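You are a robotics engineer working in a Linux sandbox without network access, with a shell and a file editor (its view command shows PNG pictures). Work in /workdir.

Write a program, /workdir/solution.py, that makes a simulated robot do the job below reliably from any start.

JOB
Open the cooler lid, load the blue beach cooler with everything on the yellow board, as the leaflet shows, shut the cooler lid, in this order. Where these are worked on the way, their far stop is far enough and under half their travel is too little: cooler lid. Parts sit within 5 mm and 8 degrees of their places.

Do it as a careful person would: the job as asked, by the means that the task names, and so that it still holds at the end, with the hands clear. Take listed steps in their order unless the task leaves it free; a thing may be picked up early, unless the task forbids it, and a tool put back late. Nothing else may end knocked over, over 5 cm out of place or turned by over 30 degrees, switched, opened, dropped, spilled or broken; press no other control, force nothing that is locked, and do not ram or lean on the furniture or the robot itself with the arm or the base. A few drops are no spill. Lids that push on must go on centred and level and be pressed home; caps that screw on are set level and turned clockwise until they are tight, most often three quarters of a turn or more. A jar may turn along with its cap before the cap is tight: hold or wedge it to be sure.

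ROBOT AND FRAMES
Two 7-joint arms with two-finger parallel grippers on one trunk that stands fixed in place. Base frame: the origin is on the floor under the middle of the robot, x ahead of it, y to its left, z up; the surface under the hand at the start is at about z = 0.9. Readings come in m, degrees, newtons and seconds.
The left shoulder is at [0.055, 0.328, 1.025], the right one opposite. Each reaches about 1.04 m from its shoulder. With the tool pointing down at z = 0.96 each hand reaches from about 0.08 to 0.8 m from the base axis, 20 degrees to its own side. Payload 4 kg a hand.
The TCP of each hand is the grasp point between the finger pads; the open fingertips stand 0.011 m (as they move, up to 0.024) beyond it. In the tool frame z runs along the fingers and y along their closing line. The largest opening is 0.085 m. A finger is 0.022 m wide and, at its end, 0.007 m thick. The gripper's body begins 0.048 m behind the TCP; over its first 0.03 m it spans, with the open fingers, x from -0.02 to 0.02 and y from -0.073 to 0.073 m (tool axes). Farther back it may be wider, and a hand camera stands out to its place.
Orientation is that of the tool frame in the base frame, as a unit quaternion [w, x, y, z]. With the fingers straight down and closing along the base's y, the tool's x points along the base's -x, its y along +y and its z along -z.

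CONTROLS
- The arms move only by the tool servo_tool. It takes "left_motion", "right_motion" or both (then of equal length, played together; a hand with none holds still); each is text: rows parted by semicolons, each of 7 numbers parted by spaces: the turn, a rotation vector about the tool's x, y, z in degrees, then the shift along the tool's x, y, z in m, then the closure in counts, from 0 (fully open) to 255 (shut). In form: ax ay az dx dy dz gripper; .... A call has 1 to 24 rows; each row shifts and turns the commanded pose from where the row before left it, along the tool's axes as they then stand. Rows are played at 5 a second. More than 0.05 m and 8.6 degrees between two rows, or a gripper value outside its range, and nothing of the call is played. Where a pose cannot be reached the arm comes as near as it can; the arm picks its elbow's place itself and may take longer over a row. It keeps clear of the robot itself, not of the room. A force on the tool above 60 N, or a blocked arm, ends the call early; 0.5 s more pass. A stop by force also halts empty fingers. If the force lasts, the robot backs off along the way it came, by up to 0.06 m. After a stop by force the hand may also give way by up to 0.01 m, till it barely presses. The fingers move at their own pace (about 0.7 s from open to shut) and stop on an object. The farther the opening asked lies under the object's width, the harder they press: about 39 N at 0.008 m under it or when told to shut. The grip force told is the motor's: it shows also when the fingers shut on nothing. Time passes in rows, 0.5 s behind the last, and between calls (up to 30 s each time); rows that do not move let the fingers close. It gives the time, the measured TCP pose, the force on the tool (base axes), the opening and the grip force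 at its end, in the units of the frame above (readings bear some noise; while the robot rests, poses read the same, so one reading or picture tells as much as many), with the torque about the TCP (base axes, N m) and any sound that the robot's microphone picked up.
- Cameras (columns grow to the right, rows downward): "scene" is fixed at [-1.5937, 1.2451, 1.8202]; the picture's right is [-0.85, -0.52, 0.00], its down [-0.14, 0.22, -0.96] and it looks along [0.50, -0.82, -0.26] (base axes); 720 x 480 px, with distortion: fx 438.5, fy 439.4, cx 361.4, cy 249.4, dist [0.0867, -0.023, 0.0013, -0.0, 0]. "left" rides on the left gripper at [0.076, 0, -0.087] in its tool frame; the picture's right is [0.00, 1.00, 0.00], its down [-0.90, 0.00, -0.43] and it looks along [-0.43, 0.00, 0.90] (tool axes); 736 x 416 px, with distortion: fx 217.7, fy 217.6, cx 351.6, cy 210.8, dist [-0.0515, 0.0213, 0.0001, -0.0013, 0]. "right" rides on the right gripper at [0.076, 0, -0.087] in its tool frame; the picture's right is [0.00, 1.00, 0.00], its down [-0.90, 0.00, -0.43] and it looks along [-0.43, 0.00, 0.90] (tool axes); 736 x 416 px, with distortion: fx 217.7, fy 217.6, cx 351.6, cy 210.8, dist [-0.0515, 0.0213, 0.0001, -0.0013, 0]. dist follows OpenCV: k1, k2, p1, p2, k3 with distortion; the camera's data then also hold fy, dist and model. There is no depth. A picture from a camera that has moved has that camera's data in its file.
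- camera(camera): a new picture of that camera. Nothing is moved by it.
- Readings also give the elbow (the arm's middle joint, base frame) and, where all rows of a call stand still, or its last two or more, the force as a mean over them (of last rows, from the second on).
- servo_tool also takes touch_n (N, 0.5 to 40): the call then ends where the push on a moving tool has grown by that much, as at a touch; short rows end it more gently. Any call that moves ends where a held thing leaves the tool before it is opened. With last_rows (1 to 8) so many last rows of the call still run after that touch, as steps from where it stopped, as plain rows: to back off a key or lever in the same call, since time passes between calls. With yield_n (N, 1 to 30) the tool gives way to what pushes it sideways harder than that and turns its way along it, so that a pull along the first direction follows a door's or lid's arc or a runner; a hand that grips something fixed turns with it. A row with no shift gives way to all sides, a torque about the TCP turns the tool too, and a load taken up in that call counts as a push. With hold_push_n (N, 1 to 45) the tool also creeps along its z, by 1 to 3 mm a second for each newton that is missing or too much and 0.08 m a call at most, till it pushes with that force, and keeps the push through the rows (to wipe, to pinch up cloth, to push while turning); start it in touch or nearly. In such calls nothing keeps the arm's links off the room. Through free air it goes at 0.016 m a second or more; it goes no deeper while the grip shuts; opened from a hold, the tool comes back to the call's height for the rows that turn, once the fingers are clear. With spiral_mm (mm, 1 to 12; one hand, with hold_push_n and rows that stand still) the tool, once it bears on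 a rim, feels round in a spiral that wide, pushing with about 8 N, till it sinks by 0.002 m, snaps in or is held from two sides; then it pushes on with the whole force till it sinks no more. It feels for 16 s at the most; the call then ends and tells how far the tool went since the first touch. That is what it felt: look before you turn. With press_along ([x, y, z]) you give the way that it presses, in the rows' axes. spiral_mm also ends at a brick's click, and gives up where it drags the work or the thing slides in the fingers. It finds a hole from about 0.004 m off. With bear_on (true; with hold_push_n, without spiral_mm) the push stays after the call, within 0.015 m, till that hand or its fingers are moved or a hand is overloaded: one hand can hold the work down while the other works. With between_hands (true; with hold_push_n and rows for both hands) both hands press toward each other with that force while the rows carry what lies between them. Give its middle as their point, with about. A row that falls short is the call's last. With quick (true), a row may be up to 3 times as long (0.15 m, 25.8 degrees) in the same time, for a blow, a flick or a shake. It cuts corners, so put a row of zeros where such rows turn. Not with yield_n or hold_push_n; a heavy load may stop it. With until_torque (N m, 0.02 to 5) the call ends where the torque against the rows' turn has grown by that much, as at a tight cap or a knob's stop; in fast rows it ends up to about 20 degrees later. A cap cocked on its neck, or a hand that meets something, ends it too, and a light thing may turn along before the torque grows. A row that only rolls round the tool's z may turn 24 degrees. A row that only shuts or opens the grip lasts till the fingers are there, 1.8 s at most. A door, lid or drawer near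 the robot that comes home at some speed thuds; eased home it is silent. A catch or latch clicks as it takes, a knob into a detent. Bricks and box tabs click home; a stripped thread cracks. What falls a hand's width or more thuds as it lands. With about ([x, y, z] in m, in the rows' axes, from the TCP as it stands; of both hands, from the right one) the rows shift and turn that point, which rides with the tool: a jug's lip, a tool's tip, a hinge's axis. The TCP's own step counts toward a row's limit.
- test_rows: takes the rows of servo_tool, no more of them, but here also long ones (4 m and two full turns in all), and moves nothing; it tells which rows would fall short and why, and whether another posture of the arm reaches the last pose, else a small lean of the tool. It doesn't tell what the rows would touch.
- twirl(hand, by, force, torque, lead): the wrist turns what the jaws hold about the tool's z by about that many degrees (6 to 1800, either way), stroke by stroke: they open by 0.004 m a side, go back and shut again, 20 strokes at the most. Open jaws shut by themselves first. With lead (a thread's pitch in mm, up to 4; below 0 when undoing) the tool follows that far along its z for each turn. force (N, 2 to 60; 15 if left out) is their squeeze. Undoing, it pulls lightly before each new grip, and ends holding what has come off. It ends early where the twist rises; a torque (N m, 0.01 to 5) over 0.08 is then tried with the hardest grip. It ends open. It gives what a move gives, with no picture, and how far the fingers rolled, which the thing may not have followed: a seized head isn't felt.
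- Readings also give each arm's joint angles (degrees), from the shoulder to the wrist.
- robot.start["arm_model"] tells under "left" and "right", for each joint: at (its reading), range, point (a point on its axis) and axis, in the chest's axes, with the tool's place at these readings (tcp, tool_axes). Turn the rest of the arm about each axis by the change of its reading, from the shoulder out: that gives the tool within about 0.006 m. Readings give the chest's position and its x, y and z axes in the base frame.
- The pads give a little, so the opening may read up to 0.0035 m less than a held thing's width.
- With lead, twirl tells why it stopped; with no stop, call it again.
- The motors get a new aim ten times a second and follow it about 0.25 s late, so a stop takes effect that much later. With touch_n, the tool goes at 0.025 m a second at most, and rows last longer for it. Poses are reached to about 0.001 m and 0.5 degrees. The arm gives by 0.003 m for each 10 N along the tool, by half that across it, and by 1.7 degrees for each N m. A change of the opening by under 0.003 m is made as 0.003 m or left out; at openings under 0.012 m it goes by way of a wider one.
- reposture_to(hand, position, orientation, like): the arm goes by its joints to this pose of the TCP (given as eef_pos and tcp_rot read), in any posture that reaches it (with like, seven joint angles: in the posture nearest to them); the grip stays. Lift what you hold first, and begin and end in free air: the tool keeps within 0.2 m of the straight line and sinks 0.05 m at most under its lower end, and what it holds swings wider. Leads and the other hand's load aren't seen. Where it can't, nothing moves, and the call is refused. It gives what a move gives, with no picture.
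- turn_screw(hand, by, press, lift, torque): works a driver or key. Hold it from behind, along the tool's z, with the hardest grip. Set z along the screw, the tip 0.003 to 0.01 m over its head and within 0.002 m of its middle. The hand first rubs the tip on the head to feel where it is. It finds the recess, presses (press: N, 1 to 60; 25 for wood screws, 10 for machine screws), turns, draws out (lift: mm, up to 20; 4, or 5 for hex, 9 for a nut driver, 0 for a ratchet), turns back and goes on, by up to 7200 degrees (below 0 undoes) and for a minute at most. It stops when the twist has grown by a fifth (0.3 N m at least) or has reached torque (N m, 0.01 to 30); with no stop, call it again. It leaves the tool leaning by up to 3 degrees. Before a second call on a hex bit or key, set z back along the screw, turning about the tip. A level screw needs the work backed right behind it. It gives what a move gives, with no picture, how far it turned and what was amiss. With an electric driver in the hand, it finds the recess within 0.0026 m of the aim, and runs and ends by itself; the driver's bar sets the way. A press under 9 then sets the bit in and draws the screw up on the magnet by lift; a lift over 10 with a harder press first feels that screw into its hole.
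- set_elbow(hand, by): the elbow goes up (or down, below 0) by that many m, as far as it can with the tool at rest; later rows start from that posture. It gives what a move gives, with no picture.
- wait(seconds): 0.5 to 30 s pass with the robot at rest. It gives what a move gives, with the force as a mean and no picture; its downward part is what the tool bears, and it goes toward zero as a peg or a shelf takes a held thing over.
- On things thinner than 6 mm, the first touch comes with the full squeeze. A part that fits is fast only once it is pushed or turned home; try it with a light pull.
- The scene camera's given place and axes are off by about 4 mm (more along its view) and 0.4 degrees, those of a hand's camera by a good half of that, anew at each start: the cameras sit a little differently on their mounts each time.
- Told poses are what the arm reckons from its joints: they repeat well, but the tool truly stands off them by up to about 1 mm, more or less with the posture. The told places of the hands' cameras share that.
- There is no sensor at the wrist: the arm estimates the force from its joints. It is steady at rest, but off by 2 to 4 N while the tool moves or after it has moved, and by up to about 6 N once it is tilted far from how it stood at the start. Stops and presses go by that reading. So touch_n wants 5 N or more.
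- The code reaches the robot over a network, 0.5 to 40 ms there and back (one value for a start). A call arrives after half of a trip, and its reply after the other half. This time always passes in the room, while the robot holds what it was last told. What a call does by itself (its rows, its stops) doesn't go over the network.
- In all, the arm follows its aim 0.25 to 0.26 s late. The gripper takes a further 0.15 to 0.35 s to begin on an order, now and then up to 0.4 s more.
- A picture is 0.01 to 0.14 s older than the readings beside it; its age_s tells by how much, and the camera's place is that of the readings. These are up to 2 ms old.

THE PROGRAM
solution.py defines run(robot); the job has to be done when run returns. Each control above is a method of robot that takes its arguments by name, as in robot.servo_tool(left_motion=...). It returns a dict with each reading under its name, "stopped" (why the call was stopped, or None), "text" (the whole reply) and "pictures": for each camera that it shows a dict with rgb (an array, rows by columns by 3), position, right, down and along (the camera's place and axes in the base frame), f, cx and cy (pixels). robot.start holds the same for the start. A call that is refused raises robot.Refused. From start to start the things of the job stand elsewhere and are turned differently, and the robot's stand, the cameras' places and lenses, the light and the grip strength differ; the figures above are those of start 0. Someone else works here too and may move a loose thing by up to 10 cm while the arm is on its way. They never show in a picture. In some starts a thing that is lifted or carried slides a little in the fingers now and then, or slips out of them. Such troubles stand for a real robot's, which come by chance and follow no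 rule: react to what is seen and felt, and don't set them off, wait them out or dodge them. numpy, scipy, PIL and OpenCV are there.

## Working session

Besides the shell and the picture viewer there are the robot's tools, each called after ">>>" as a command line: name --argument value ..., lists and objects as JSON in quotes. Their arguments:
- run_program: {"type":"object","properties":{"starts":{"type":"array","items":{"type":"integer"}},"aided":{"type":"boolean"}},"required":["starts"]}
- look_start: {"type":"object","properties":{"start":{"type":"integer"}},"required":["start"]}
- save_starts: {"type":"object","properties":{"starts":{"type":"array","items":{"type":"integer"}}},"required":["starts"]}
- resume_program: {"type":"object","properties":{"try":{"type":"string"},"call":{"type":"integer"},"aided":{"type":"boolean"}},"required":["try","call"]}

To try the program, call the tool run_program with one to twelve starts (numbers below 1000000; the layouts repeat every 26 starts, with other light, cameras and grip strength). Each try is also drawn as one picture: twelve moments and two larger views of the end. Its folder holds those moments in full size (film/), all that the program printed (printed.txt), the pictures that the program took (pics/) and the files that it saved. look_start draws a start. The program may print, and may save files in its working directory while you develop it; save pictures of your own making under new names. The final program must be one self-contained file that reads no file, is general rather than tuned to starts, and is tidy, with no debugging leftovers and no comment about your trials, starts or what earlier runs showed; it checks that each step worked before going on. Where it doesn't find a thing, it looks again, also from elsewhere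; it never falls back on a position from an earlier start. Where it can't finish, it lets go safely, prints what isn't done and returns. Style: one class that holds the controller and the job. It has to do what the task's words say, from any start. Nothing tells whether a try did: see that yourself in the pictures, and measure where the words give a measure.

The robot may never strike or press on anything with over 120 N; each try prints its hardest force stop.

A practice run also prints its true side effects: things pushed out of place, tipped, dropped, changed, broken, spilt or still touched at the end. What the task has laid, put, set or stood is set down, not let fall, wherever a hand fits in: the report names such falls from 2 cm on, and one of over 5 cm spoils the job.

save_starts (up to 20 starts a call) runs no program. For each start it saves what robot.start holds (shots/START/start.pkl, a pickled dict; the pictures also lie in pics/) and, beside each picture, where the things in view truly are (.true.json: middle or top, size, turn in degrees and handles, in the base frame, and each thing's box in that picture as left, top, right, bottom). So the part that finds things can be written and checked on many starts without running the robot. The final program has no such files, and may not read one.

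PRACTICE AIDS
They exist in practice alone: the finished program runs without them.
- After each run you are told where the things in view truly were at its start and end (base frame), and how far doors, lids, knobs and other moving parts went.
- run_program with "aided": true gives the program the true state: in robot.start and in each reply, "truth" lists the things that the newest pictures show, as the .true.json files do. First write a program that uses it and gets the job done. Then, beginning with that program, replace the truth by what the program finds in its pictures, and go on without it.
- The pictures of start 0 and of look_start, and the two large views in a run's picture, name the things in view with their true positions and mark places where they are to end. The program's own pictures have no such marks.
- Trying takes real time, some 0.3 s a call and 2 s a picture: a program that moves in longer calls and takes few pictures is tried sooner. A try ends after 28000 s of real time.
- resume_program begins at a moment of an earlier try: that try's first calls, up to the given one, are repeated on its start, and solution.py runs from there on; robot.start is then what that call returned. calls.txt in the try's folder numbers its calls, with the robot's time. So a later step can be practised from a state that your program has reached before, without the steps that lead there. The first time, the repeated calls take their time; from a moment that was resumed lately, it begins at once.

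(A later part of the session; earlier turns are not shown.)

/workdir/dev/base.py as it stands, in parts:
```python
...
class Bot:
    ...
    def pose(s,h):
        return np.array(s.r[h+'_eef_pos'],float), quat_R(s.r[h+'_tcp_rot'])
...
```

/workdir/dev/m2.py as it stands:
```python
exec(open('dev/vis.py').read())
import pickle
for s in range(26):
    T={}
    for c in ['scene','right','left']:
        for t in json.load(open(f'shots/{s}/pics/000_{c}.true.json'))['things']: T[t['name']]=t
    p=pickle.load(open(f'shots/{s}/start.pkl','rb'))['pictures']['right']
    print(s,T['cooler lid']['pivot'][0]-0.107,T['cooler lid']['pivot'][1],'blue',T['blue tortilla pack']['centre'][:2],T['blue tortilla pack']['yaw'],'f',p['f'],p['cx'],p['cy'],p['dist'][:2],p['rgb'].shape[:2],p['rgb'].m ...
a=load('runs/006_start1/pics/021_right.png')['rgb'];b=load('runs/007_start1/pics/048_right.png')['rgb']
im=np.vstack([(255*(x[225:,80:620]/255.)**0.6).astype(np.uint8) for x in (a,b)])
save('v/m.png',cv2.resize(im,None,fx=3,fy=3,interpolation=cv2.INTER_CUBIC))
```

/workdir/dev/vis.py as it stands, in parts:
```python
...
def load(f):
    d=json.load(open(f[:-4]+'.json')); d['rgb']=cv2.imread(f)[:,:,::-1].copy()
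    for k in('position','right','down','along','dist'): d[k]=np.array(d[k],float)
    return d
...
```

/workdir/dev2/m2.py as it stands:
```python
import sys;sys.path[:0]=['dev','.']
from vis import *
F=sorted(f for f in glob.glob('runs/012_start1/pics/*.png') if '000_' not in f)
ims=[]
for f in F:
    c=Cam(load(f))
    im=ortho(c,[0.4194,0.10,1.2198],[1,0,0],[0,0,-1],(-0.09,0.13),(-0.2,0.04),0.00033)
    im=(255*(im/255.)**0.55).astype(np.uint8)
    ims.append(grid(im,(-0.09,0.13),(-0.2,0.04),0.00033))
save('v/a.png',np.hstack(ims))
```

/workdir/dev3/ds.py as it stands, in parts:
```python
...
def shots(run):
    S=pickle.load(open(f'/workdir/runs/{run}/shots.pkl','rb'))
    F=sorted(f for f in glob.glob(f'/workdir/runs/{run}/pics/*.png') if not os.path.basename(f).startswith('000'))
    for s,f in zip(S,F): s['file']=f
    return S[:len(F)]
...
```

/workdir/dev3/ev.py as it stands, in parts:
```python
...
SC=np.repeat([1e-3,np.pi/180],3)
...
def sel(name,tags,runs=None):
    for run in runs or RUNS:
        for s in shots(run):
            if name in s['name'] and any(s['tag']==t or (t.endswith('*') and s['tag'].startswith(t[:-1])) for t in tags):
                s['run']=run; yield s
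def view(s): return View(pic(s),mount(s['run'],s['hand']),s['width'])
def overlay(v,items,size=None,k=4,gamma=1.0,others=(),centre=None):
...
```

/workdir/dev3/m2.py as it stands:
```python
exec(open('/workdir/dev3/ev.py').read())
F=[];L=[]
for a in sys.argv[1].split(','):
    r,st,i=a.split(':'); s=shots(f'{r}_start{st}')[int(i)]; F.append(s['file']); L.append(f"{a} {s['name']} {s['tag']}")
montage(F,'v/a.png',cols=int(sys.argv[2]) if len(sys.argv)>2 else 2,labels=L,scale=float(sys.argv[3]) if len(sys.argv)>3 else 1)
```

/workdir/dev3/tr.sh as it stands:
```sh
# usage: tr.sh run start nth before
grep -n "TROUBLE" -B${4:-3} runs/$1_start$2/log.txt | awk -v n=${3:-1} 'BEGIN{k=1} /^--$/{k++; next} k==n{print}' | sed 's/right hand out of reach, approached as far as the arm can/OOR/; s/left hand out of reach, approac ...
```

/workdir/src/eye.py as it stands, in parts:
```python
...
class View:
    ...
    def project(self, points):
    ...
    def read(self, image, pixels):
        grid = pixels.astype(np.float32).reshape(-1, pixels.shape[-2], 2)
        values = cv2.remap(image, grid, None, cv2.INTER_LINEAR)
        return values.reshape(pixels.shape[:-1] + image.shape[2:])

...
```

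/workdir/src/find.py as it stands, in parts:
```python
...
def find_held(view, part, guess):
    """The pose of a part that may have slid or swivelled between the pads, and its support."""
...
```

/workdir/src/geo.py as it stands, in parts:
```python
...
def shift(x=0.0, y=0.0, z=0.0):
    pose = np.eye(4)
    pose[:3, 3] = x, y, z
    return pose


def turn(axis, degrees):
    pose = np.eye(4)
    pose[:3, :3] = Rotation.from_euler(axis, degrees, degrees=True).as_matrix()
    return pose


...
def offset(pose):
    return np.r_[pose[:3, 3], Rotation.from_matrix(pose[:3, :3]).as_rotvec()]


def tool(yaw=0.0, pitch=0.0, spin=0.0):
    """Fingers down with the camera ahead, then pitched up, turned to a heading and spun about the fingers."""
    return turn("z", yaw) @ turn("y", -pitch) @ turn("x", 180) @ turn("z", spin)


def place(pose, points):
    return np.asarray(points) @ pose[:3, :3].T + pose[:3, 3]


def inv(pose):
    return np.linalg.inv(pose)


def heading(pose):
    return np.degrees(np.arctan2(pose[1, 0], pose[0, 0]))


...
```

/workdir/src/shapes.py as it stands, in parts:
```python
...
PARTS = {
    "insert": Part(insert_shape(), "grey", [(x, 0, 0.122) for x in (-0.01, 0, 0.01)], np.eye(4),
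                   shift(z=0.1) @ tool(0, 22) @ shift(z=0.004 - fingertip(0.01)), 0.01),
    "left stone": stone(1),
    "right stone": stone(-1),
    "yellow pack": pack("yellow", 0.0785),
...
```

>>> run_program --starts '[18,21,22,25,3,4,5,6]' --aided true

```text
start 18: the program ran to its end; ended at 871 s after 459 calls; force stops 0; side effects: none; picture: runs/026_start18/film.png
truly, at the start (base frame, m): cooler lid middle [0.603, -0.055, 1.078], turned to -0.0 degrees (shut 0.0, open 108.0); cooler insert middle [0.327, 0.009, 0.973], turned -113.0 degrees; warming stone middle [0.34, 0.19, 0.965], turned -90.0 degrees; warming stone middle [0.34, -0.17, 0.965], turned -90.0 degrees; yellow tortilla pack middle [0.34, -0.245, 0.965], turned -90.0 degrees; blue tortilla pack middle [0.34, 0.345, 0.965], turned -90.0 degrees; red tortilla pack middle [0.34, -0.325, 0.965], turned -90.0 degrees; green tortilla pack middle [0.34, 0.265, 0.965], turned -90.0 degrees; dial thermometer middle [0.246, -0.414, 0.928], turned 32.0 degrees; table marker middle [0.367, 0.393, 0.918], turned -79.0 degrees; dial middle [0.54, 0.49, 0.948], turned to 0.0 degrees (shut 0.0, open 355.0); tortilla middle [0.565, 0.25, 0.906], its own corners [[0.618, 0.205, 0.906], [0.61, 0.303, 0.906], [0.511, 0.295, 0.906], [0.52, 0.196, 0.906]], 100% lying open; white plate middle [0.565, 0.25, 0.91], turned -90.0 degrees; kitchen timer middle [0.54, 0.49, 0.917], turned -100.0 degrees; cooler handle middle [0.507, -0.055, 1.0], turned to 112.0 degrees (shut 112.0, open 0.0); press lever middle [0.659, -0.309, 0.939], turned to 183.0 degrees (shut 0.0, open 183.0)
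truly, at the end (base frame, m): cooler lid middle [0.6, -0.047, 1.078], turned to -0.0 degrees (shut 0.0, open 108.0); table marker middle [0.552, -0.042, 1.009], turned 88.0 degrees; cooler leaflet middle [0.325, -0.69, 1.033], turned -90.0 degrees; dial middle [0.54, 0.49, 0.948], turned to 0.0 degrees (shut 0.0, open 355.0)
truly, parts that move: cooler lid turns from 0 (shut) to 108 (open) degrees: -0 at the start, -0 to 108 on the way, -0 at the end; dial turns from 0 (shut) to 355 (open) degrees: 0 at the start, 0 to 0 on the way, 0 at the end; cooler handle turns from 112 (shut) to 0 (open) degrees: 112 at the start, 112 to 112 on the way, 112 at the end; press lever turns from 0 (shut) to 183 (open) degrees: 183 at the start, 183 to 183 on the way, 183 at the end; middle drawer slides from 0 (shut) to 380 (open) mm: 0 at the start, 0 to 0 on the way, 0 at the end; left drawer slides from 0 (shut) to 380 (open) mm: 0 at the start, 0 to 0 on the way, 0 at the end; right drawer slides from 0 (shut) to 380 (open) mm: 0 at the start, 0 to 0 on the way, 0 at the end; kitchen scale tare button slides from 0 (shut) to 2 (open) mm: -0 at the start, -0 to -0 on the way, -0 at the end
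326 OFF locate thermometer [122. 810.  -5.] -17
330 OFF pin thermometer [115. 793.   1.] -32
thermometer: the thermometer is no longer where it was
   at 335 shot 43 load_pin>lay_out>see_pin>see_pin
371 OFF locate thermometer [122. 809.  -5.] -18
378 OFF pin thermometer [115. 793.   1.] -32
thermometer: the thermometer is no longer where it was
   at 382 shot 52 load_pin>lay_out>see_pin>see_pin
421 OFF locate thermometer [152. 784.  -5.] -16
430 OFF pin thermometer [132. 814.  -0.] 0
thermometer: the thermometer is no longer where it was
   at 435 shot 61 load_pin>lay_out>see_pin>see_pin
470 OFF locate thermometer [123. 802.   1.] -33
476 OFF pin thermometer [124. 815.   8.] 19
thermometer: the thermometer is no longer where it was
   at 481 shot 70 load_pin>lay_out>see_pin>see_pin
518 OFF locate thermometer [150. 784.  -5.] -16
527 OFF pin thermometer [131. 814.  -0.] 0
thermometer: the thermometer is no longer where it was
   at 531 shot 79 load_pin>lay_out>see_pin>see_pin
569 OFF locate thermometer [123. 809.  -5.] -18
575 OFF pin thermometer [ 88. 789.   2.] -30
thermometer: the thermometer is no longer where it was
   at 582 shot 88 load_pin>lay_out>see_pin>see_pin
625 OFF locate thermometer [122. 810.  -5.] -18
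634 OFF pin thermometer [ 95. 790.   1.] -30
thermometer: the thermometer is no longer where it was
   at 640 shot 97 load_pin>lay_out>see_pin>see_pin
The cooler is loaded and shut.
871

start 21: the program ran to its end; ended at 357 s after 198 calls; force stops 0; side effects: none; picture: runs/026_start21/film.png
truly, at the start (base frame, m): cooler lid middle [0.653, -0.205, 1.078], turned to -0.0 degrees (shut 0.0, open 108.0); cooler insert middle [0.412, -0.137, 0.967], turned -179.0 degrees; warming stone middle [0.382, 0.07, 0.965], turned -88.0 degrees; warming stone middle [0.394, -0.29, 0.965], turned -88.0 degrees; yellow tortilla pack middle [0.396, -0.365, 0.965], turned -88.0 degrees; blue tortilla pack middle [0.378, 0.225, 0.965], turned -88.0 degrees; red tortilla pack middle [0.398, -0.445, 0.965], turned -88.0 degrees; green tortilla pack middle [0.38, 0.145, 0.965], turned -88.0 degrees; dial thermometer middle [0.324, -0.521, 0.928], turned 141.0 degrees; table marker middle [0.476, -0.006, 0.918], turned 158.0 degrees; cooler handle middle [0.557, -0.205, 1.0], turned to 112.0 degrees (shut 112.0, open 0.0); dial middle [0.59, 0.34, 0.948], turned to 0.0 degrees (shut 0.0, open 355.0); kitchen timer middle [0.59, 0.34, 0.917], turned -100.0 degrees; yellow parts board middle [0.388, -0.11, 0.922], turned -88.0 degrees; beach cooler middle [0.655, -0.205, 0.982], turned -90.0 degrees; middle drawer middle [0.419, -0.318, 0.754], slid to 0.0 (shut 0.0, open 0.38)
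truly, at the end (base frame, m): cooler lid middle [0.809, -0.203, 1.166], turned to 108.0 degrees (shut 0.0, open 108.0); cooler insert middle [0.657, -0.203, 0.979], turned 90.0 degrees; warming stone middle [0.657, -0.094, 0.991], turned -90.0 degrees; warming stone middle [0.657, -0.312, 0.991], turned -90.0 degrees; yellow tortilla pack middle [0.656, -0.124, 0.991], turned -90.0 degrees; blue tortilla pack middle [0.377, 0.201, 0.965], turned -88.0 degrees; red tortilla pack middle [0.398, -0.445, 0.965], turned -88.0 degrees; green tortilla pack middle [0.38, 0.145, 0.965], turned -88.0 degrees; dial thermometer middle [0.325, -0.523, 0.928], turned 141.0 degrees; table marker middle [0.476, -0.006, 0.918], turned 158.0 degrees; cooler leaflet middle [0.368, -0.832, 1.033], turned -91.0 degrees
truly, parts that move: cooler lid turns from 0 (shut) to 108 (open) degrees: -0 at the start, -0 to 108 on the way, 108 at the end; cooler handle turns from 112 (shut) to 0 (open) degrees: 112 at the start, 112 to 112 on the way, 112 at the end; dial turns from 0 (shut) to 355 (open) degrees: 0 at the start, 0 to 0 on the way, 0 at the end; middle drawer slides from 0 (shut) to 380 (open) mm: 0 at the start, 0 to 0 on the way, 0 at the end; press lever turns from 0 (shut) to 183 (open) degrees: 183 at the start, 183 to 183 on the way, 183 at the end; left drawer slides from 0 (shut) to 380 (open) mm: 0 at the start, 0 to 0 on the way, 0 at the end
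insert: the part slipped out of the fingers
   at 72 shot 9 load_insert>pick>take>move>play>play
right stone: the part slipped out of the fingers
   at 163 shot 21 load_stone>pick>take>move>play>play
blue pack: the part slipped out of the fingers
   at 249 shot 33 load_pack>move>play>play
blue pack: the blue pack was not found
   at 266 shot 37 load_pack>pick>locate
blue pack: the blue pack was not found
   at 285 shot 41 load_pack>pick>locate
blue pack: the blue pack was not found
   at 311 shot 45 load_pack>pick>locate
blue pack: the blue pack was not found
   at 329 shot 49 load_pack>pick>locate
blue pack: the blue pack was not found
   at 348 shot 53 load_pack>pick>locate
Not done: blue pack, green pack, red pack, thermometer, marker, shut the lid
357

start 22: the program ran to its end; ended at 569 s after 303 calls; force stops 0; side effects: none; picture: runs/026_start22/film.png
truly, at the start (base frame, m): cooler lid middle [0.603, -0.105, 1.078], turned to -0.0 degrees (shut 0.0, open 108.0); cooler insert middle [0.311, -0.017, 0.973], turned 93.0 degrees; warming stone middle [0.326, 0.139, 0.965], turned -90.0 degrees; warming stone middle [0.325, -0.221, 0.965], turned -90.0 degrees; yellow tortilla pack middle [0.325, -0.296, 0.965], turned -90.0 degrees; blue tortilla pack middle [0.326, 0.294, 0.965], turned -90.0 degrees; red tortilla pack middle [0.325, -0.376, 0.965], turned -90.0 degrees; green tortilla pack middle [0.326, 0.214, 0.965], turned -90.0 degrees; dial thermometer middle [0.238, -0.429, 0.928], turned -126.0 degrees; table marker middle [0.383, 0.389, 0.918], turned -153.0 degrees; dial middle [0.54, 0.44, 0.948], turned to 0.0 degrees (shut 0.0, open 355.0); kitchen timer middle [0.54, 0.44, 0.917], turned -100.0 degrees;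 cooler handle middle [0.507, -0.105, 1.0], turned to 112.0 degrees (shut 112.0, open 0.0); tortilla middle [0.565, 0.2, 0.906], its own corners [[0.618, 0.155, 0.906], [0.61, 0.253, 0.906], [0.511, 0.245, 0.906], [0.52, 0.146, 0.906]], 100% lying open; white plate middle [0.565, 0.2, 0.91], turned -90.0 degrees; press lever middle [0.659, -0.359, 0.939], turned to 183.0 degrees (shut 0.0, open 183.0)
truly, at the end (base frame, m): cooler lid middle [0.604, -0.105, 1.078], turned to -0.0 degrees (shut 0.0, open 108.0); table marker middle [0.558, -0.106, 1.009], turned 90.0 degrees; cooler leaflet middle [0.332, -0.729, 1.033], turned -90.0 degrees; dial middle [0.54, 0.44, 0.948], turned to 0.0 degrees (shut 0.0, open 355.0)
truly, parts that move: cooler lid turns from 0 (shut) to 108 (open) degrees: -0 at the start, -0 to 108 on the way, -0 at the end; dial turns from 0 (shut) to 355 (open) degrees: 0 at the start, 0 to 0 on the way, 0 at the end; cooler handle turns from 112 (shut) to 0 (open) degrees: 112 at the start, 112 to 112 on the way, 112 at the end; press lever turns from 0 (shut) to 183 (open) degrees: 183 at the start, 183 to 183 on the way, 183 at the end; middle drawer slides from 0 (shut) to 380 (open) mm: 0 at the start, 0 to 0 on the way, 0 at the end; right drawer slides from 0 (shut) to 380 (open) mm: 0 at the start, 0 to 0 on the way, 0 at the end; left drawer slides from 0 (shut) to 380 (open) mm: 0 at the start, 0 to 0 on the way, 0 at the end; kitchen scale tare button slides from 0 (shut) to 2 (open) mm: -0 at the start, -0 to -0 on the way, -0 at the end
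The cooler is loaded and shut.
568

start 25: the program ran to its end; ended at 554 s after 298 calls; force stops 0; side effects: none; picture: runs/026_start25/film.png
truly, at the start (base frame, m): cooler lid middle [0.603, -0.055, 1.078], turned to -0.0 degrees (shut 0.0, open 108.0); cooler insert middle [0.337, 0.02, 0.973], turned -89.0 degrees; warming stone middle [0.335, 0.2, 0.965], turned -89.0 degrees; warming stone middle [0.34, -0.16, 0.965], turned -89.0 degrees; yellow tortilla pack middle [0.341, -0.235, 0.965], turned -89.0 degrees; blue tortilla pack middle [0.333, 0.355, 0.965], turned -89.0 degrees; red tortilla pack middle [0.342, -0.315, 0.965], turned -89.0 degrees; green tortilla pack middle [0.334, 0.275, 0.965], turned -89.0 degrees; dial thermometer middle [0.414, -0.378, 0.928], turned 146.0 degrees; table marker middle [0.235, 0.233, 0.923], turned 141.0 degrees; dial middle [0.54, 0.49, 0.948], turned to 0.0 degrees (shut 0.0, open 355.0); tortilla middle [0.565, 0.25, 0.906], its own corners [[0.618, 0.205, 0.906], [0.61, 0.303, 0.906], [0.511, 0.295, 0.906], [0.52, 0.196, 0.906]], 100% lying open; white plate middle [0.565, 0.25, 0.91], turned -90.0 degrees; kitchen timer middle [0.54, 0.49, 0.917], turned -100.0 degrees; cooler handle middle [0.507, -0.055, 1.0], turned to 112.0 degrees (shut 112.0, open 0.0); press lever middle [0.659, -0.309, 0.939], turned to 183.0 degrees (shut 0.0, open 183.0)
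truly, at the end (base frame, m): cooler lid middle [0.602, -0.054, 1.078], turned to -0.0 degrees (shut 0.0, open 108.0); table marker middle [0.554, -0.054, 1.009], turned -89.0 degrees; cooler leaflet middle [0.325, -0.69, 1.033], turned -90.0 degrees; dial middle [0.54, 0.49, 0.948], turned to 0.0 degrees (shut 0.0, open 355.0)
truly, parts that move: cooler lid turns from 0 (shut) to 108 (open) degrees: -0 at the start, -0 to 108 on the way, -0 at the end; dial turns from 0 (shut) to 355 (open) degrees: 0 at the start, 0 to 0 on the way, 0 at the end; cooler handle turns from 112 (shut) to 0 (open) degrees: 112 at the start, 112 to 112 on the way, 112 at the end; press lever turns from 0 (shut) to 183 (open) degrees: 183 at the start, 183 to 183 on the way, 183 at the end; middle drawer slides from 0 (shut) to 380 (open) mm: 0 at the start, 0 to 0 on the way, 0 at the end; left drawer slides from 0 (shut) to 380 (open) mm: 0 at the start, 0 to 0 on the way, 0 at the end; right drawer slides from 0 (shut) to 380 (open) mm: 0 at the start, 0 to 0 on the way, 0 at the end
123 OFF held left stone [-0.  1. -3.] 0
384 OFF pin marker [-21. -51.  15.] 2
marker: the marker is no longer where it was
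   at 392 shot 45 load_pin>lay_out>see_pin>see_pin
406 OFF locate marker [  1. -41.  15.] 2
marker: the right hand did not get where it was sent
   at 416 shot 47 load_pin>lay_out>approach>travel>move
447 OFF pin marker [ 0. -0. -5.] -18
493 OFF held marker [-2.  1. -3.] 0
The cooler is loaded and shut.
554

start 3: the program ran to its end; ended at 494 s after 278 calls; force stops 0; side effects: none; picture: runs/026_start3/film.png
truly, at the start (base frame, m): cooler lid middle [0.703, -0.255, 1.078], turned to -0.0 degrees (shut 0.0, open 108.0); cooler insert middle [0.437, -0.173, 0.973], turned -90.0 degrees; warming stone middle [0.436, 0.007, 0.965], turned -90.0 degrees; warming stone middle [0.439, -0.353, 0.965], turned -90.0 degrees; yellow tortilla pack middle [0.439, -0.428, 0.965], turned -90.0 degrees; blue tortilla pack middle [0.435, 0.162, 0.965], turned -90.0 degrees; red tortilla pack middle [0.44, -0.508, 0.965], turned -90.0 degrees; green tortilla pack middle [0.436, 0.082, 0.965], turned -90.0 degrees; dial thermometer middle [0.345, -0.439, 0.928], turned -152.0 degrees; table marker middle [0.371, 0.205, 0.918], turned -46.0 degrees; cooler handle middle [0.607, -0.255, 1.0], turned to 112.0 degrees (shut 112.0, open 0.0); yellow parts board middle [0.437, -0.173, 0.922], turned -90.0 degrees; dial middle [0.64, 0.29, 0.948], turned to 0.0 degrees (shut 0.0, open 355.0); kitchen timer middle [0.64, 0.29, 0.917], turned -100.0 degrees; beach cooler middle [0.705, -0.255, 0.982], turned -90.0 degrees; middle drawer middle [0.469, -0.368, 0.754], slid to 0.0 (shut 0.0, open 0.38)
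truly, at the end (base frame, m): cooler lid middle [0.701, -0.258, 1.078], turned to -0.0 degrees (shut 0.0, open 108.0); table marker middle [0.653, -0.259, 1.009], turned 90.0 degrees
truly, parts that move: cooler lid turns from 0 (shut) to 108 (open) degrees: -0 at the start, -0 to 108 on the way, -0 at the end; cooler handle turns from 112 (shut) to 0 (open) degrees: 112 at the start, 112 to 112 on the way, 112 at the end; dial turns from 0 (shut) to 355 (open) degrees: 0 at the start, 0 to 0 on the way, 0 at the end; middle drawer slides from 0 (shut) to 380 (open) mm: 0 at the start, 0 to 0 on the way, 0 at the end; press lever turns from 0 (shut) to 183 (open) degrees: 183 at the start, 183 to 183 on the way, 183 at the end; left drawer slides from 0 (shut) to 380 (open) mm: 0 at the start, 0 to 0 on the way, 0 at the end; right drawer slides from 0 (shut) to 380 (open) mm: 0 at the start, 0 to 0 on the way, 0 at the end
The cooler is loaded and shut.
494

start 4: the program ran to its end; ended at 778 s after 431 calls; force stops 0; side effects: none; picture: runs/026_start4/film.png
truly, at the start (base frame, m): cooler lid middle [0.653, -0.205, 1.078], turned to -0.0 degrees (shut 0.0, open 108.0); cooler insert middle [0.379, -0.138, 0.973], turned -90.0 degrees; warming stone middle [0.378, 0.042, 0.965], turned -90.0 degrees; warming stone middle [0.38, -0.318, 0.965], turned -90.0 degrees; yellow tortilla pack middle [0.38, -0.393, 0.965], turned -90.0 degrees; blue tortilla pack middle [0.377, 0.197, 0.965], turned -90.0 degrees; red tortilla pack middle [0.38, -0.473, 0.965], turned -90.0 degrees; green tortilla pack middle [0.378, 0.117, 0.965], turned -90.0 degrees; dial thermometer middle [0.467, -0.466, 0.928], turned -175.0 degrees;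 table marker middle [0.286, 0.166, 0.918], turned 35.0 degrees; cooler handle middle [0.557, -0.205, 1.0], turned to 112.0 degrees (shut 112.0, open 0.0); dial middle [0.59, 0.34, 0.948], turned to 0.0 degrees (shut 0.0, open 355.0); yellow parts board middle [0.379, -0.138, 0.922], turned -90.0 degrees; kitchen timer middle [0.59, 0.34, 0.917], turned -100.0 degrees; beach cooler middle [0.655, -0.205, 0.982], turned -90.0 degrees; middle drawer middle [0.419, -0.318, 0.754], slid to 0.0 (shut 0.0, open 0.38)
truly, at the end (base frame, m): cooler lid middle [0.808, -0.205, 1.166], turned to 108.0 degrees (shut 0.0, open 108.0); cooler insert middle [0.653, -0.203, 0.979], turned -90.0 degrees; warming stone middle [0.653, -0.093, 0.991], turned -90.0 degrees; warming stone middle [0.653, -0.312, 0.991], turned -90.0 degrees; yellow tortilla pack middle [0.65, -0.124, 0.991], turned -90.0 degrees; blue tortilla pack middle [0.654, -0.169, 0.991], turned -90.0 degrees; red tortilla pack middle [0.651, -0.239, 0.991], turned -90.0 degrees; green tortilla pack middle [0.654, -0.282, 0.991], turned -90.0 degrees; dial thermometer middle [0.7, -0.203, 1.002], turned 99.0 degrees; table marker middle [0.627, -0.198, 0.974], turned 91.0 degrees
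truly, parts that move: cooler lid turns from 0 (shut) to 108 (open) degrees: -0 at the start, -0 to 108 on the way, 108 at the end; cooler handle turns from 112 (shut) to 0 (open) degrees: 112 at the start, 112 to 112 on the way, 112 at the end; dial turns from 0 (shut) to 355 (open) degrees: 0 at the start, 0 to 0 on the way, 0 at the end; middle drawer slides from 0 (shut) to 380 (open) mm: 0 at the start, 0 to 0 on the way, 0 at the end; press lever turns from 0 (shut) to 183 (open) degrees: 183 at the start, 183 to 183 on the way, 183 at the end; left drawer slides from 0 (shut) to 380 (open) mm: 0 at the start, 0 to 0 on the way, 0 at the end; right drawer slides from 0 (shut) to 380 (open) mm: 0 at the start, 0 to 0 on the way, 0 at the end
54 OFF locate thermometer [-226.  124.   -3.] 20
421 SLOW lower marker 36
marker: not seen to have worked
498 OFF locate marker [-158. -430.  -45.] 104
marker: the marker is no longer where it was
   at 502 shot 56 load_pin>lay_out>see_pin>see_pin
514 OFF locate marker [-158. -430.  -45.] 104
marker: the marker is no longer where it was
   at 518 shot 59 load_pin>lay_out>see_pin>see_pin
552 OFF locate marker [-158. -432.  -48.] 104
marker: the marker is no longer where it was
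   at 561 shot 67 load_pin>lay_out>see_pin>see_pin
596 OFF locate marker [-377.  -29.  -61.] 67
marker: the marker is no longer where it was
   at 605 shot 75 load_pin>lay_out>see_pin>see_pin
636 OFF locate marker [-159. -430.  -45.] 104
marker: the marker is no longer where it was
   at 644 shot 83 load_pin>lay_out>see_pin>see_pin
679 OFF locate marker [-370.  114.  -48.] 104
marker: the marker is no longer where it was
   at 689 shot 91 load_pin>lay_out>see_pin>see_pin
724 OFF locate marker [-158. -430.  -45.] 104
marker: the marker is no longer where it was
   at 729 shot 99 load_pin>lay_out>see_pin>see_pin
763 OFF locate marker [-373.  -25.  -57.] 104
marker: the marker is no longer where it was
   at 771 shot 107 load_pin>lay_out>see_pin>see_pin
Not done: marker, shut the lid
778

start 5: the program ran to its end; ended at 545 s after 301 calls; force stops 0; side effects: none; picture: runs/026_start5/film.png
truly, at the start (base frame, m): cooler lid middle [0.653, -0.055, 1.078], turned to -0.0 degrees (shut 0.0, open 108.0); cooler insert middle [0.395, -0.018, 0.973], turned 88.0 degrees; warming stone middle [0.383, 0.177, 0.965], turned -90.0 degrees; warming stone middle [0.38, -0.183, 0.965], turned -90.0 degrees; yellow tortilla pack middle [0.38, -0.258, 0.965], turned -90.0 degrees; blue tortilla pack middle [0.384, 0.332, 0.965], turned -90.0 degrees; red tortilla pack middle [0.379, -0.338, 0.965], turned -90.0 degrees; green tortilla pack middle [0.383, 0.252, 0.965], turned -90.0 degrees; dial thermometer middle [0.434, -0.411, 0.928], turned 15.0 degrees; table marker middle [0.318, 0.419, 0.918], turned 135.0 degrees; dial middle [0.59, 0.49, 0.948], turned to 0.0 degrees (shut 0.0, open 355.0); tortilla middle [0.615, 0.25, 0.906], its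 own corners [[0.668, 0.205, 0.906], [0.66, 0.303, 0.906], [0.561, 0.295, 0.906], [0.57, 0.196, 0.906]], 100% lying open; white plate middle [0.615, 0.25, 0.91], turned -90.0 degrees; kitchen timer middle [0.59, 0.49, 0.917], turned -100.0 degrees; cooler handle middle [0.557, -0.055, 1.0], turned to 112.0 degrees (shut 112.0, open 0.0); left drawer middle [0.419, 0.305, 0.754], slid to 0.0 (shut 0.0, open 0.38)
truly, at the end (base frame, m): cooler lid middle [0.667, -0.059, 1.078], turned to -0.0 degrees (shut 0.0, open 108.0); table marker middle [0.622, -0.06, 1.009], turned 93.0 degrees; cooler leaflet middle [0.375, -0.69, 1.033], turned -90.0 degrees
truly, parts that move: cooler lid turns from 0 (shut) to 108 (open) degrees: -0 at the start, -0 to 108 on the way, -0 at the end; dial turns from 0 (shut) to 355 (open) degrees: 0 at the start, 0 to 0 on the way, 0 at the end; cooler handle turns from 112 (shut) to 0 (open) degrees: 112 at the start, 112 to 112 on the way, 112 at the end; left drawer slides from 0 (shut) to 380 (open) mm: 0 at the start, 0 to 0 on the way, 0 at the end; press lever turns from 0 (shut) to 183 (open) degrees: 183 at the start, 183 to 183 on the way, 183 at the end; middle drawer slides from 0 (shut) to 380 (open) mm: 0 at the start, 0 to 0 on the way, 0 at the end; right drawer slides from 0 (shut) to 380 (open) mm: 0 at the start, 0 to 0 on the way, 0 at the end
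yellow pack: the part slipped out of the fingers
   at 199 shot 21 load_pack>move>play>play
383 SLOW lower thermometer 26
The cooler is loaded and shut.
545

start 6: the program ran to its end; ended at 495 s after 277 calls; force stops 0; side effects: none; picture: runs/026_start6/film.png
truly, at the start (base frame, m): cooler lid middle [0.603, -0.205, 1.078], turned to -0.0 degrees (shut 0.0, open 108.0); cooler insert middle [0.324, -0.159, 0.973], turned 92.0 degrees; warming stone middle [0.34, 0.04, 0.965], turned -90.0 degrees; warming stone middle [0.34, -0.32, 0.965], turned -90.0 degrees; yellow tortilla pack middle [0.34, -0.395, 0.965], turned -90.0 degrees; blue tortilla pack middle [0.34, 0.195, 0.965], turned -90.0 degrees; red tortilla pack middle [0.34, -0.475, 0.965], turned -90.0 degrees; green tortilla pack middle [0.34, 0.115, 0.965], turned -90.0 degrees; dial thermometer middle [0.247, -0.479, 0.928], turned -22.0 degrees; table marker middle [0.4, 0.283, 0.918], turned 87.0 degrees; cooler handle middle [0.507, -0.205, 1.0], turned to 112.0 degrees (shut 112.0, open 0.0); dial middle [0.54, 0.34, 0.948], turned to 0.0 degrees (shut 0.0, open 355.0); kitchen timer middle [0.54, 0.34, 0.917], turned -100.0 degrees; yellow parts board middle [0.34, -0.14, 0.922], turned -90.0 degrees; beach cooler middle [0.605, -0.205, 0.982], turned -90.0 degrees; press lever middle [0.659, -0.459, 0.939], turned to 183.0 degrees (shut 0.0, open 183.0)
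truly, at the end (base frame, m): cooler lid middle [0.604, -0.204, 1.078], turned to -0.0 degrees (shut 0.0, open 108.0); table marker middle [0.558, -0.202, 1.009], turned 89.0 degrees; cooler leaflet middle [0.336, -0.83, 1.033], turned -91.0 degrees
truly, parts that move: cooler lid turns from 0 (shut) to 108 (open) degrees: -0 at the start, -0 to 108 on the way, -0 at the end; cooler handle turns from 112 (shut) to 0 (open) degrees: 112 at the start, 112 to 112 on the way, 112 at the end; dial turns from 0 (shut) to 355 (open) degrees: 0 at the start, 0 to 0 on the way, 0 at the end; press lever turns from 0 (shut) to 183 (open) degrees: 183 at the start, 183 to 183 on the way, 183 at the end; middle drawer slides from 0 (shut) to 380 (open) mm: 0 at the start, 0 to 0 on the way, 0 at the end; right drawer slides from 0 (shut) to 380 (open) mm: 0 at the start, 0 to 0 on the way, 0 at the end; left drawer slides from 0 (shut) to 380 (open) mm: 0 at the start, 0 to 0 on the way, 0 at the end; kitchen scale tare button slides from 0 (shut) to 2 (open) mm: -0 at the start, -0 to -0 on the way, -0 at the end
The cooler is loaded and shut.
495
```

```bash
cd /workdir && grep -n "held marker" -A50 runs/026_start4/log.txt | cut -c1-130 | awk 'NR<4 || /feel|LOOK|lowered|grip/' | head -30; grep -n "held thermo" -A30 runs/026_start5/log.txt | cut -c1-130 | awk 'NR<4 || /feel|LOOK|lowered|grip/' | head -20;  grep "LOOK" runs/026_start4/log.txt | sed -n 44,50p
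```

```text
280: 418.6      held marker [0.702, -0.204, 1.132] 90.0 0 err [-2.6  0.1  0.1] 5
281- 418.6      slide [-2.9 -0.1  1.7 -0.1  4.8 -0. ]
282- 420.6 move load_pin r [ 0.593 -0.202  1.143] e [ 2.  -0.4 -0.4] F [-1.5, -0.5, -1.6] w 0.03 J [ 39  13  27  82   1  58 165] 
284- 423.5 feel lower r [ 0.593 -0.202  1.071] e [ 0.2  1.2 11.5] F [-1.0, -2.9, -0.3] w 0.03 J [ 38  14  25  92   2  47 164] stop
285- 424.7 feel lower r [ 0.593 -0.202  1.071] e [-0.3  0.7 11.2] F [-1.5, -2.4, -0.8] w 0.03 J [ 38  14  25  93   2  46 164] stop
288- 427.9 feel lower r [ 0.593 -0.2    1.071] e [-0.2  0.3 11.4] F [0.4, -0.4, 1.1] w 0.03 J [ 38  14  25  92   2  48 163] stoppe
289- 429.0 feel lower r [ 0.593 -0.2    1.071] e [-0.   0.1 11.4] F [0.0, -1.4, 0.5] w 0.03 J [ 38  14  24  92   2  47 164] stoppe
292- 432.4 feel lower r [ 0.593 -0.205  1.071] e [ 0.1  0.2 11.5] F [-1.5, -1.6, -0.9] w 0.03 J [ 37  14  24  92   2  47 164] stop
293- 433.5 feel lower r [ 0.593 -0.205  1.071] e [-0.3  0.1 11.5] F [-1.3, -0.7, 0.9] w 0.03 J [ 37  14  24  92   2  47 164] stopp
296- 436.9 feel lower r [ 0.595 -0.202  1.071] e [-0.4 -0.2 11.4] F [0.8, -1.3, -0.3] w 0.03 J [ 36  14  23  92   3  47 164] stopp
297- 438.0 feel lower r [ 0.595 -0.202  1.071] e [-0.6 -0.2 11.4] F [0.8, -1.2, -0.2] w 0.03 J [ 36  14  23  92   2  47 164] stopp
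300- 441.3 feel lower r [ 0.59  -0.202  1.071] e [-0.5 -0.4 10.4] F [1.0, -3.0, 0.6] w 0.03 J [ 36  13  22  93   3  47 163] stoppe
301- 442.5 feel lower r [ 0.59  -0.202  1.071] e [-0.8 -0.4  9.5] F [-1.1, -1.8, 0.8] w 0.03 J [ 36  14  22  93   3  47 163] stopp
304- 445.7 feel lower r [ 0.593 -0.197  1.071] e [-0.8 -0.2 11.6] F [0.5, -3.2, 0.1] w 0.03 J [ 36  14  22  92   4  48 162] stoppe
305- 446.8 feel lower r [ 0.593 -0.197  1.071] e [-0.6 -0.4 11.6] F [0.9, -1.7, 1.3] w 0.03 J [ 35  14  21  92   4  47 162] stoppe
308- 451.0 feel lower r [ 0.593 -0.207  1.071] e [ 1.2 -0.5 11.4] F [2.0, -0.9, -0.2] w 0.03 J [ 34  14  21  92   3  47 164] stopp
309- 452.2 feel lower r [ 0.593 -0.207  1.071] e [ 0.1 -0.3 11.3] F [-0.8, -1.4, 0.0] w 0.03 J [ 34  13  20  92   3  47 163] stopp
312- 455.6 feel lower r [ 0.598 -0.202  1.071] e [1.6 0.  1.8] F [2.6, 0.3, 1.0] w 0.03 J [ 34  15  20  92   4  45 163] 
313- 457.0 feel lower r [ 0.598 -0.202  1.053] e [-0.2 -0.1  0.6] F [5.3, -1.0, 0.6] w 0.03 J [ 33  15  20  95   4  42 162] 
314- 457.0      lowered in 36
315- 459.0 grip release r [ 0.597 -0.202  1.054] e [ 0.1 -0.1 -0.2] F [0.2, -0.7, -0.2] w 0.0347 J [ 33  15  20  95   4  42 162] 
319- 468.8   LOOK 49 marker look_inside<is_loaded
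321- 470.1   LOOK 50 marker look_inside<is_loaded
323- 472.6   LOOK 51 marker locate_pin<locate_pin
325- 476.2   LOOK 52 marker locate_pin<locate_pin
327- 480.3   LOOK 53 marker locate_pin<locate_pin
330- 489.4   LOOK 54 marker locate_pin<locate_pin
257: 382.0      held thermometer [0.725, -0.058, 1.126] 125.0 2 err [-2.9 -1.4  0.3] -2
258- 382.0      slide [ 0.  0. -0.  0.  0. -0.]
259- 382.8 move load_pin r [ 0.715 -0.059  1.145] e [-0.7  1.3  1.1] F [-0.1, -1.5, -2.5] w 0.0312 J [ 26  44  -5  29  14  85 154]
261- 385.9 feel lower r [ 0.715 -0.059  1.073] e [0.  0.4 9.6] F [0.0, 0.3, 0.1] w 0.0312 J [ 25  42  -5  43  15  74 151] stopped 
262- 387.2 feel lower r [ 0.715 -0.059  1.073] e [ 0.3 -0.1  9.6] F [0.6, -2.0, 0.4] w 0.0312 J [ 25  42  -5  43  14  74 152] stop
265- 392.0 feel lower r [ 0.715 -0.057  1.073] e [-0.5  0.2  9.6] F [-0.9, -1.3, -0.3] w 0.0312 J [ 25  42  -6  44  15  73 151] st
266- 393.4 feel lower r [ 0.715 -0.057  1.073] e [-0.9  0.1  9.3] F [-0.4, -2.1, -0.8] w 0.0312 J [ 25  43  -6  42  15  75 152] st
269- 396.8 feel lower r [ 0.715 -0.062  1.073] e [ 0.  -0.1  9.7] F [1.7, -1.0, -1.3] w 0.0312 J [ 24  42  -6  44  15  73 152] sto
270- 398.1 feel lower r [ 0.715 -0.062  1.073] e [-0.1 -0.1  9.7] F [1.2, -1.1, -1.4] w 0.0312 J [ 24  42  -6  44  15  73 152] sto
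273- 401.6 feel lower r [ 0.718 -0.059  1.073] e [-0.4 -0.3  9.6] F [0.2, -1.6, -1.0] w 0.0312 J [ 24  42  -6  43  15  74 152] sto
274- 402.9 feel lower r [ 0.718 -0.059  1.073] e [ 0.  -0.4  9.6] F [0.5, -1.1, -0.3] w 0.0312 J [ 24  42  -6  43  15  74 152] sto
277- 407.0 feel lower r [ 0.713 -0.059  1.073] e [-0.6 -0.5 -1.1] F [0.7, -1.4, -0.9] w 0.0312 J [ 24  41  -6  46  16  71 150] 
278- 408.4 feel lower r [ 0.713 -0.059  1.055] e [-0.3 -0.4  1.2] F [0.1, -1.7, -0.8] w 0.0312 J [ 24  42  -7  49  16  69 150] 
279- 408.4      lowered in 26
280- 410.2 grip release r [ 0.712 -0.06   1.056] e [ 0.2  0.  -0.8] F [2.1, -1.5, -0.2] w 0.0372 J [ 24  42  -6  49  16  69 150] 
284- 419.6   LOOK 46 thermometer look_inside<is_loaded
 360.1   LOOK 43 marker locate_pin<locate_pin
 365.0   LOOK 44 marker see_pin<see_pin
 371.4   LOOK 45 marker see_pin<see_pin
 399.6   LOOK 46 marker see_pin<see_pin
 404.4   LOOK 47 marker see_pin<see_pin
 418.6   LOOK 48 marker aim<aim
 468.8   LOOK 49 marker look_inside<is_loaded
```

```bash
cd /workdir && cat > dev3/w4.py <<'E'
exec(open('/workdir/dev3/ev.py').read())
ims=[]
for a in sys.argv[1].split(','):
    r,st,name=a.split(':'); run=f'{r}_start{st}'; name={'m':'marker','t':'thermometer'}[name]; part=PARTS[name]
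    s=list(sel(name,['aim*'],[run]))[-1]; v=view(s); t=[t for t in s['truth'] if name in t['name']][0]
    T=v.tool@inv(part.hold); T=shift(*t['centre'])@turn('z',heading(T))@shift(z=0.044-t['size'][2]/2)
    p,su=find_held(v,part,T); c=v.project(place(T,[[0,0,-0.012]]))[0]
    raw=overlay(v,[(part.shape,shift(5)@p)],size=(70,130),k=4,centre=c) if 0 else None
    o=(c-[35,65]).round(); M=np.array([[4,0,-o[0]*4],[0,4,-o[1]*4]],float); raw=cv2.warpAffine(cv2.imread(s['file']),M,(280,520),flags=cv2.INTER_CUBIC)
    ims+= [raw,overlay(v,[(part.shape,p)],size=(70,130),k=4,centre=c)]
    print(a,su,offset(inv(T)@p)/SC, place(inv(T),v.pose[:3,3]))
cv2.imwrite('v/a.png',np.hstack(ims))
E
python3 dev3/w4.py 026:4:m,022:17:m,026:5:t
```

```text
026:4:m 0.8311900831426438 [-2.012   0.2711  0.2138  0.164   3.6982  0.0491] [-0.1229 -0.0007  0.0805]
022:17:m 0.8648761195255052 [-1.8335 -0.2164  0.2934 -0.175   3.3003 -0.023 ] [-0.1185 -0.0007  0.0734]
026:5:t 0.8663134870562639 [ 0.6074 -0.8248  1.1968 -0.3405 -0.5937 -0.1125] [-0.1181 -0.0002  0.0782]
```

View /workdir/v/a.png

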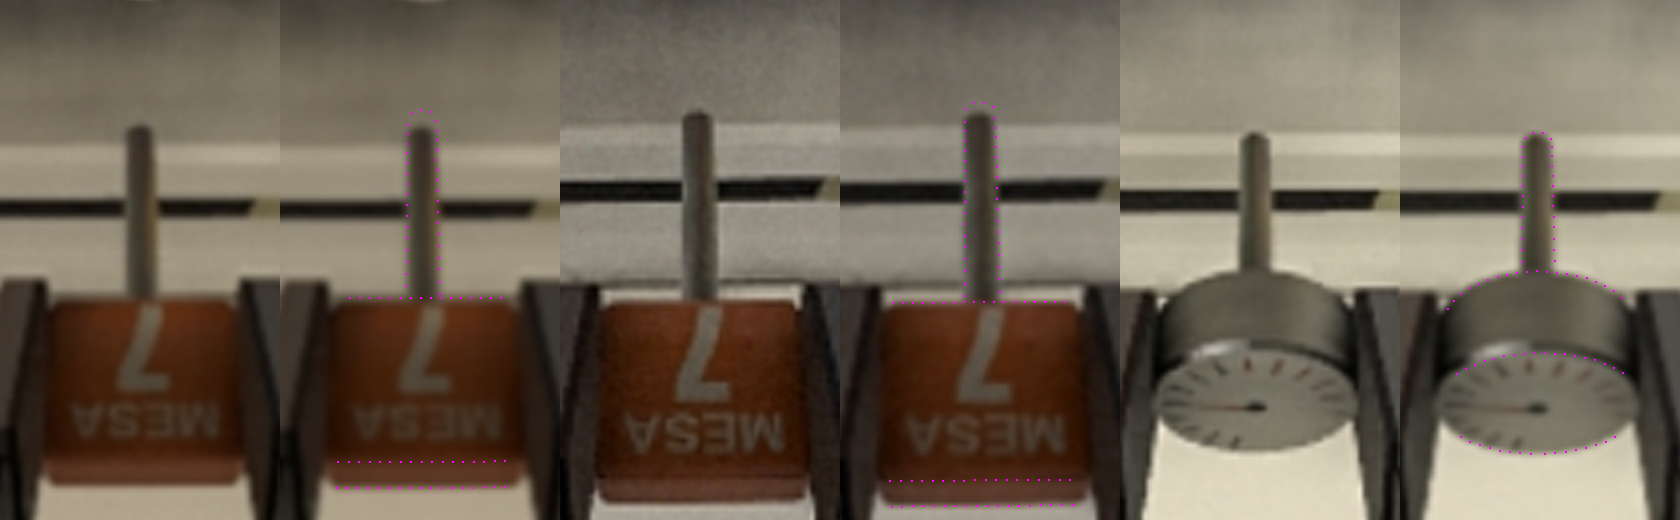

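```bash
cd /workdir && python3 dev3/m2.py 026:21:35,026:21:37,026:18:41,026:18:42 2 1; bash dev3/tr.sh 026 21 3 3 | cut -c1-330; python3 - <<'E'
import pickle
S=pickle.load(open('/workdir/runs/026_start21/shots.pkl','rb'))
print([t for t in S[35]['truth'] if 'blue' in t['name'] or 'board' in t['name']])
E
```

```text
172- 245.7 grip take r [0.353 0.225 1.014] e [-0.2 -0.7  0.1] F [-1.5, 0.4, -1.3] w 0.026 J [ 57  44 -37  60  49  83 -90] 
173- 247.2 move take r [0.353 0.225 1.06 ] e [-0.3  0.3 -0.2] F [-2.5, 1.6, -2.9] w 0.026 J [ 58  43 -37  53  48  89 -85] 
174- 249.0 move load_pack r [ 0.632 -0.166  1.2  ] e [-278.8  295.   -36.5] F [-1.9, 2.1, -0.5] w 0.0 J [ 49  29 -41  58  43  95 -78] stopped in row 7 (right hand): the held thing left the tool; the commanded pose is now the measured one heard: thud
175: 249.0 TROUBLE the part slipped out of the fingers ['load_pack', 'move', 'play', 'play']
[{'name': 'blue tortilla pack', 'centre': [0.377, 0.201, 0.965], 'size': [0.026, 0.115, 0.106], 'yaw': -88.0, 'tilt': 25, 'foot_top_z': [0.912, 1.019]}, {'name': 'yellow parts board', 'centre': [0.388, -0.11, 0.922], 'size': [0.92, 0.21, 0.044], 'yaw': -88.0, 'tilt': 0, 'foot_top_z': [0.9, 0.944]}]
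```

View /workdir/v/a.png

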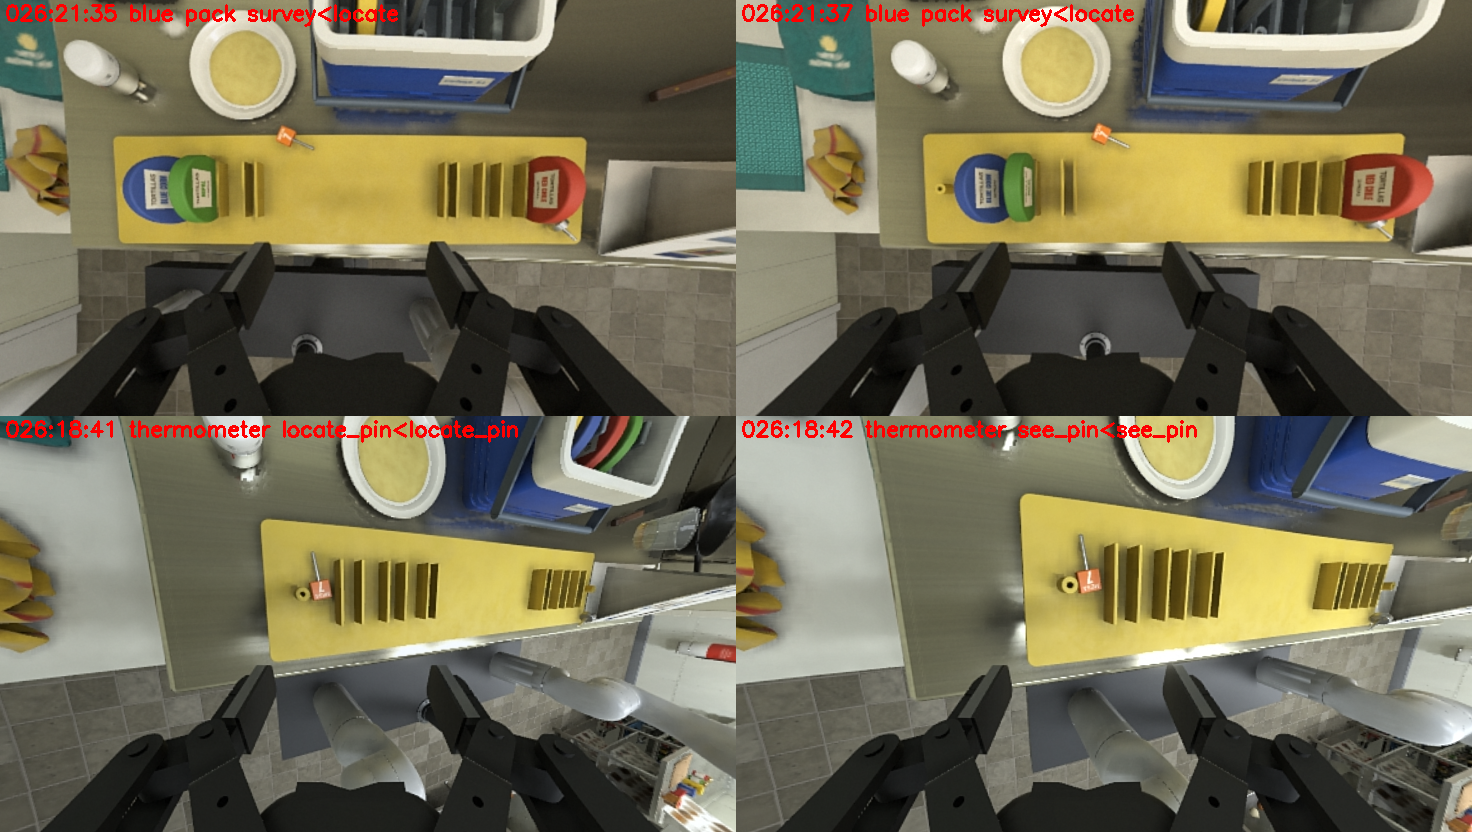

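```bash
cd /workdir && ls runs | sed 's/_start.*//' | uniq -c | tr '\n' ' '; echo; grep -H "left the tool" -B1 runs/*/log.txt | grep -v "^--" | sed 's/runs\///; s/\/log.txt//; s/F \[.*\] w/w/; s/J \[[^]]*\]//; s/the held thing left.*measured one//' | cut -c1-190
```

```text
      1 003       1 004       1 005       1 006       1 007       1 008       1 009       1 010       1 011       1 012       3 013       1 014       1 015       1 016       4 017      10 018       3 019       1 020       4 021       9 022       1 023       1 024       4 025       8 026 
017_start0-       see marker held [([0.501, 0.173, 1.058], 96.0, 115)]
017_start0: 381.9 move l [ 0.337 -0.086  1.079] e [0.3 0.2 0.6] w 0.0 31.1  stopped in row 13 (left hand):  heard: thud
018_start4- 324.9 move r [ 0.38  -0.077  0.966] e [ 0.7 -0.5 -0.1] w 0.0319 25.7  
018_start4: 326.2 move r [ 0.381 -0.077  1.155] e [ -0.7  -0.8 -46.4] w 0.0 21.0  stopped in row 4 (right hand): 
018_start5- 403.2 move r [0.385 0.052 0.964] e [-0.3 -0.1 -0.9] w 0.03 30.5  
018_start5: 404.7 move r [0.384 0.052 1.153] e [ 0.6  0.5 -1. ] w 0.0 24.7  stopped in row 5 (right hand):  heard: thud, thud
018_start8- 102.9 grip r [0.379 0.025 1.022] e [0. 0. 0.] w 0.0319 26.9  
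018_start8: 104.7 move r [0.379 0.025 1.067] e [0.5 0.3 0. ] w 0.0 20.8  stopped in row 5 (right hand): 
021_start0- 128.6 grip take r [ 0.343 -0.019  1.023] e [-0.2 -0.3  0.3] w 0.032  
021_start0: 130.1 move take r [ 0.343 -0.02   1.068] e [ 0.4  0.  -0.4] w 0.0  stopped in row 5 (right hand): 
022_start19- 391.0 move take r [ 0.357 -0.059  0.963] e [-0.4  0.2  0.3] w 0.03  
022_start19: 392.1 move load_pin r [ 0.638 -0.206  1.169] e [-281.   147.8  -99.1] w 0.0  stopped in row 3 (right hand): 
022_start20- 347.5 move lower r [ 0.753 -0.258  1.097] e [ 0.8  0.3 -1.9] w 0.0313  
022_start20: 348.9 feel lower r [ 0.754 -0.258  1.077] e [-0.5 -0.1  2. ] w 0.0  stopped in row 6 (right hand): 
026_start21-  70.0 grip take r [ 0.414 -0.144  1.025] e [ 0.3  0.  -0.2] w 0.01  
026_start21:  72.5 move take r [ 0.383 -0.144  1.082] e [-0.4 -0.7 -0.8] w 0.0  stopped in row 11 (right hand): 
026_start21- 161.1 grip take r [ 0.392 -0.279  1.021] e [ 0.3 -0.2  0.6] w 0.032  
026_start21: 162.7 move take r [ 0.393 -0.28   1.067] e [-0.7  0.6 -0.1] w 0.0  stopped in row 5 (right hand): 
026_start21- 247.2 move take r [0.353 0.225 1.06 ] e [-0.3  0.3 -0.2] w 0.026  
026_start21: 249.0 move load_pack r [ 0.632 -0.166  1.2  ] e [-278.8  295.   -36.5] w 0.0  stopped in row 7 (right hand):  heard: thud
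026_start5- 197.7 move take r [ 0.358 -0.258  1.059] e [ 0.  -0.2  0.1] w 0.026  
026_start5: 199.2 move load_pack r [0.647 0.008 1.2  ] e [-288.1 -265.9  -23.4] w 0.0  stopped in row 5 (right hand):  heard: thud
```

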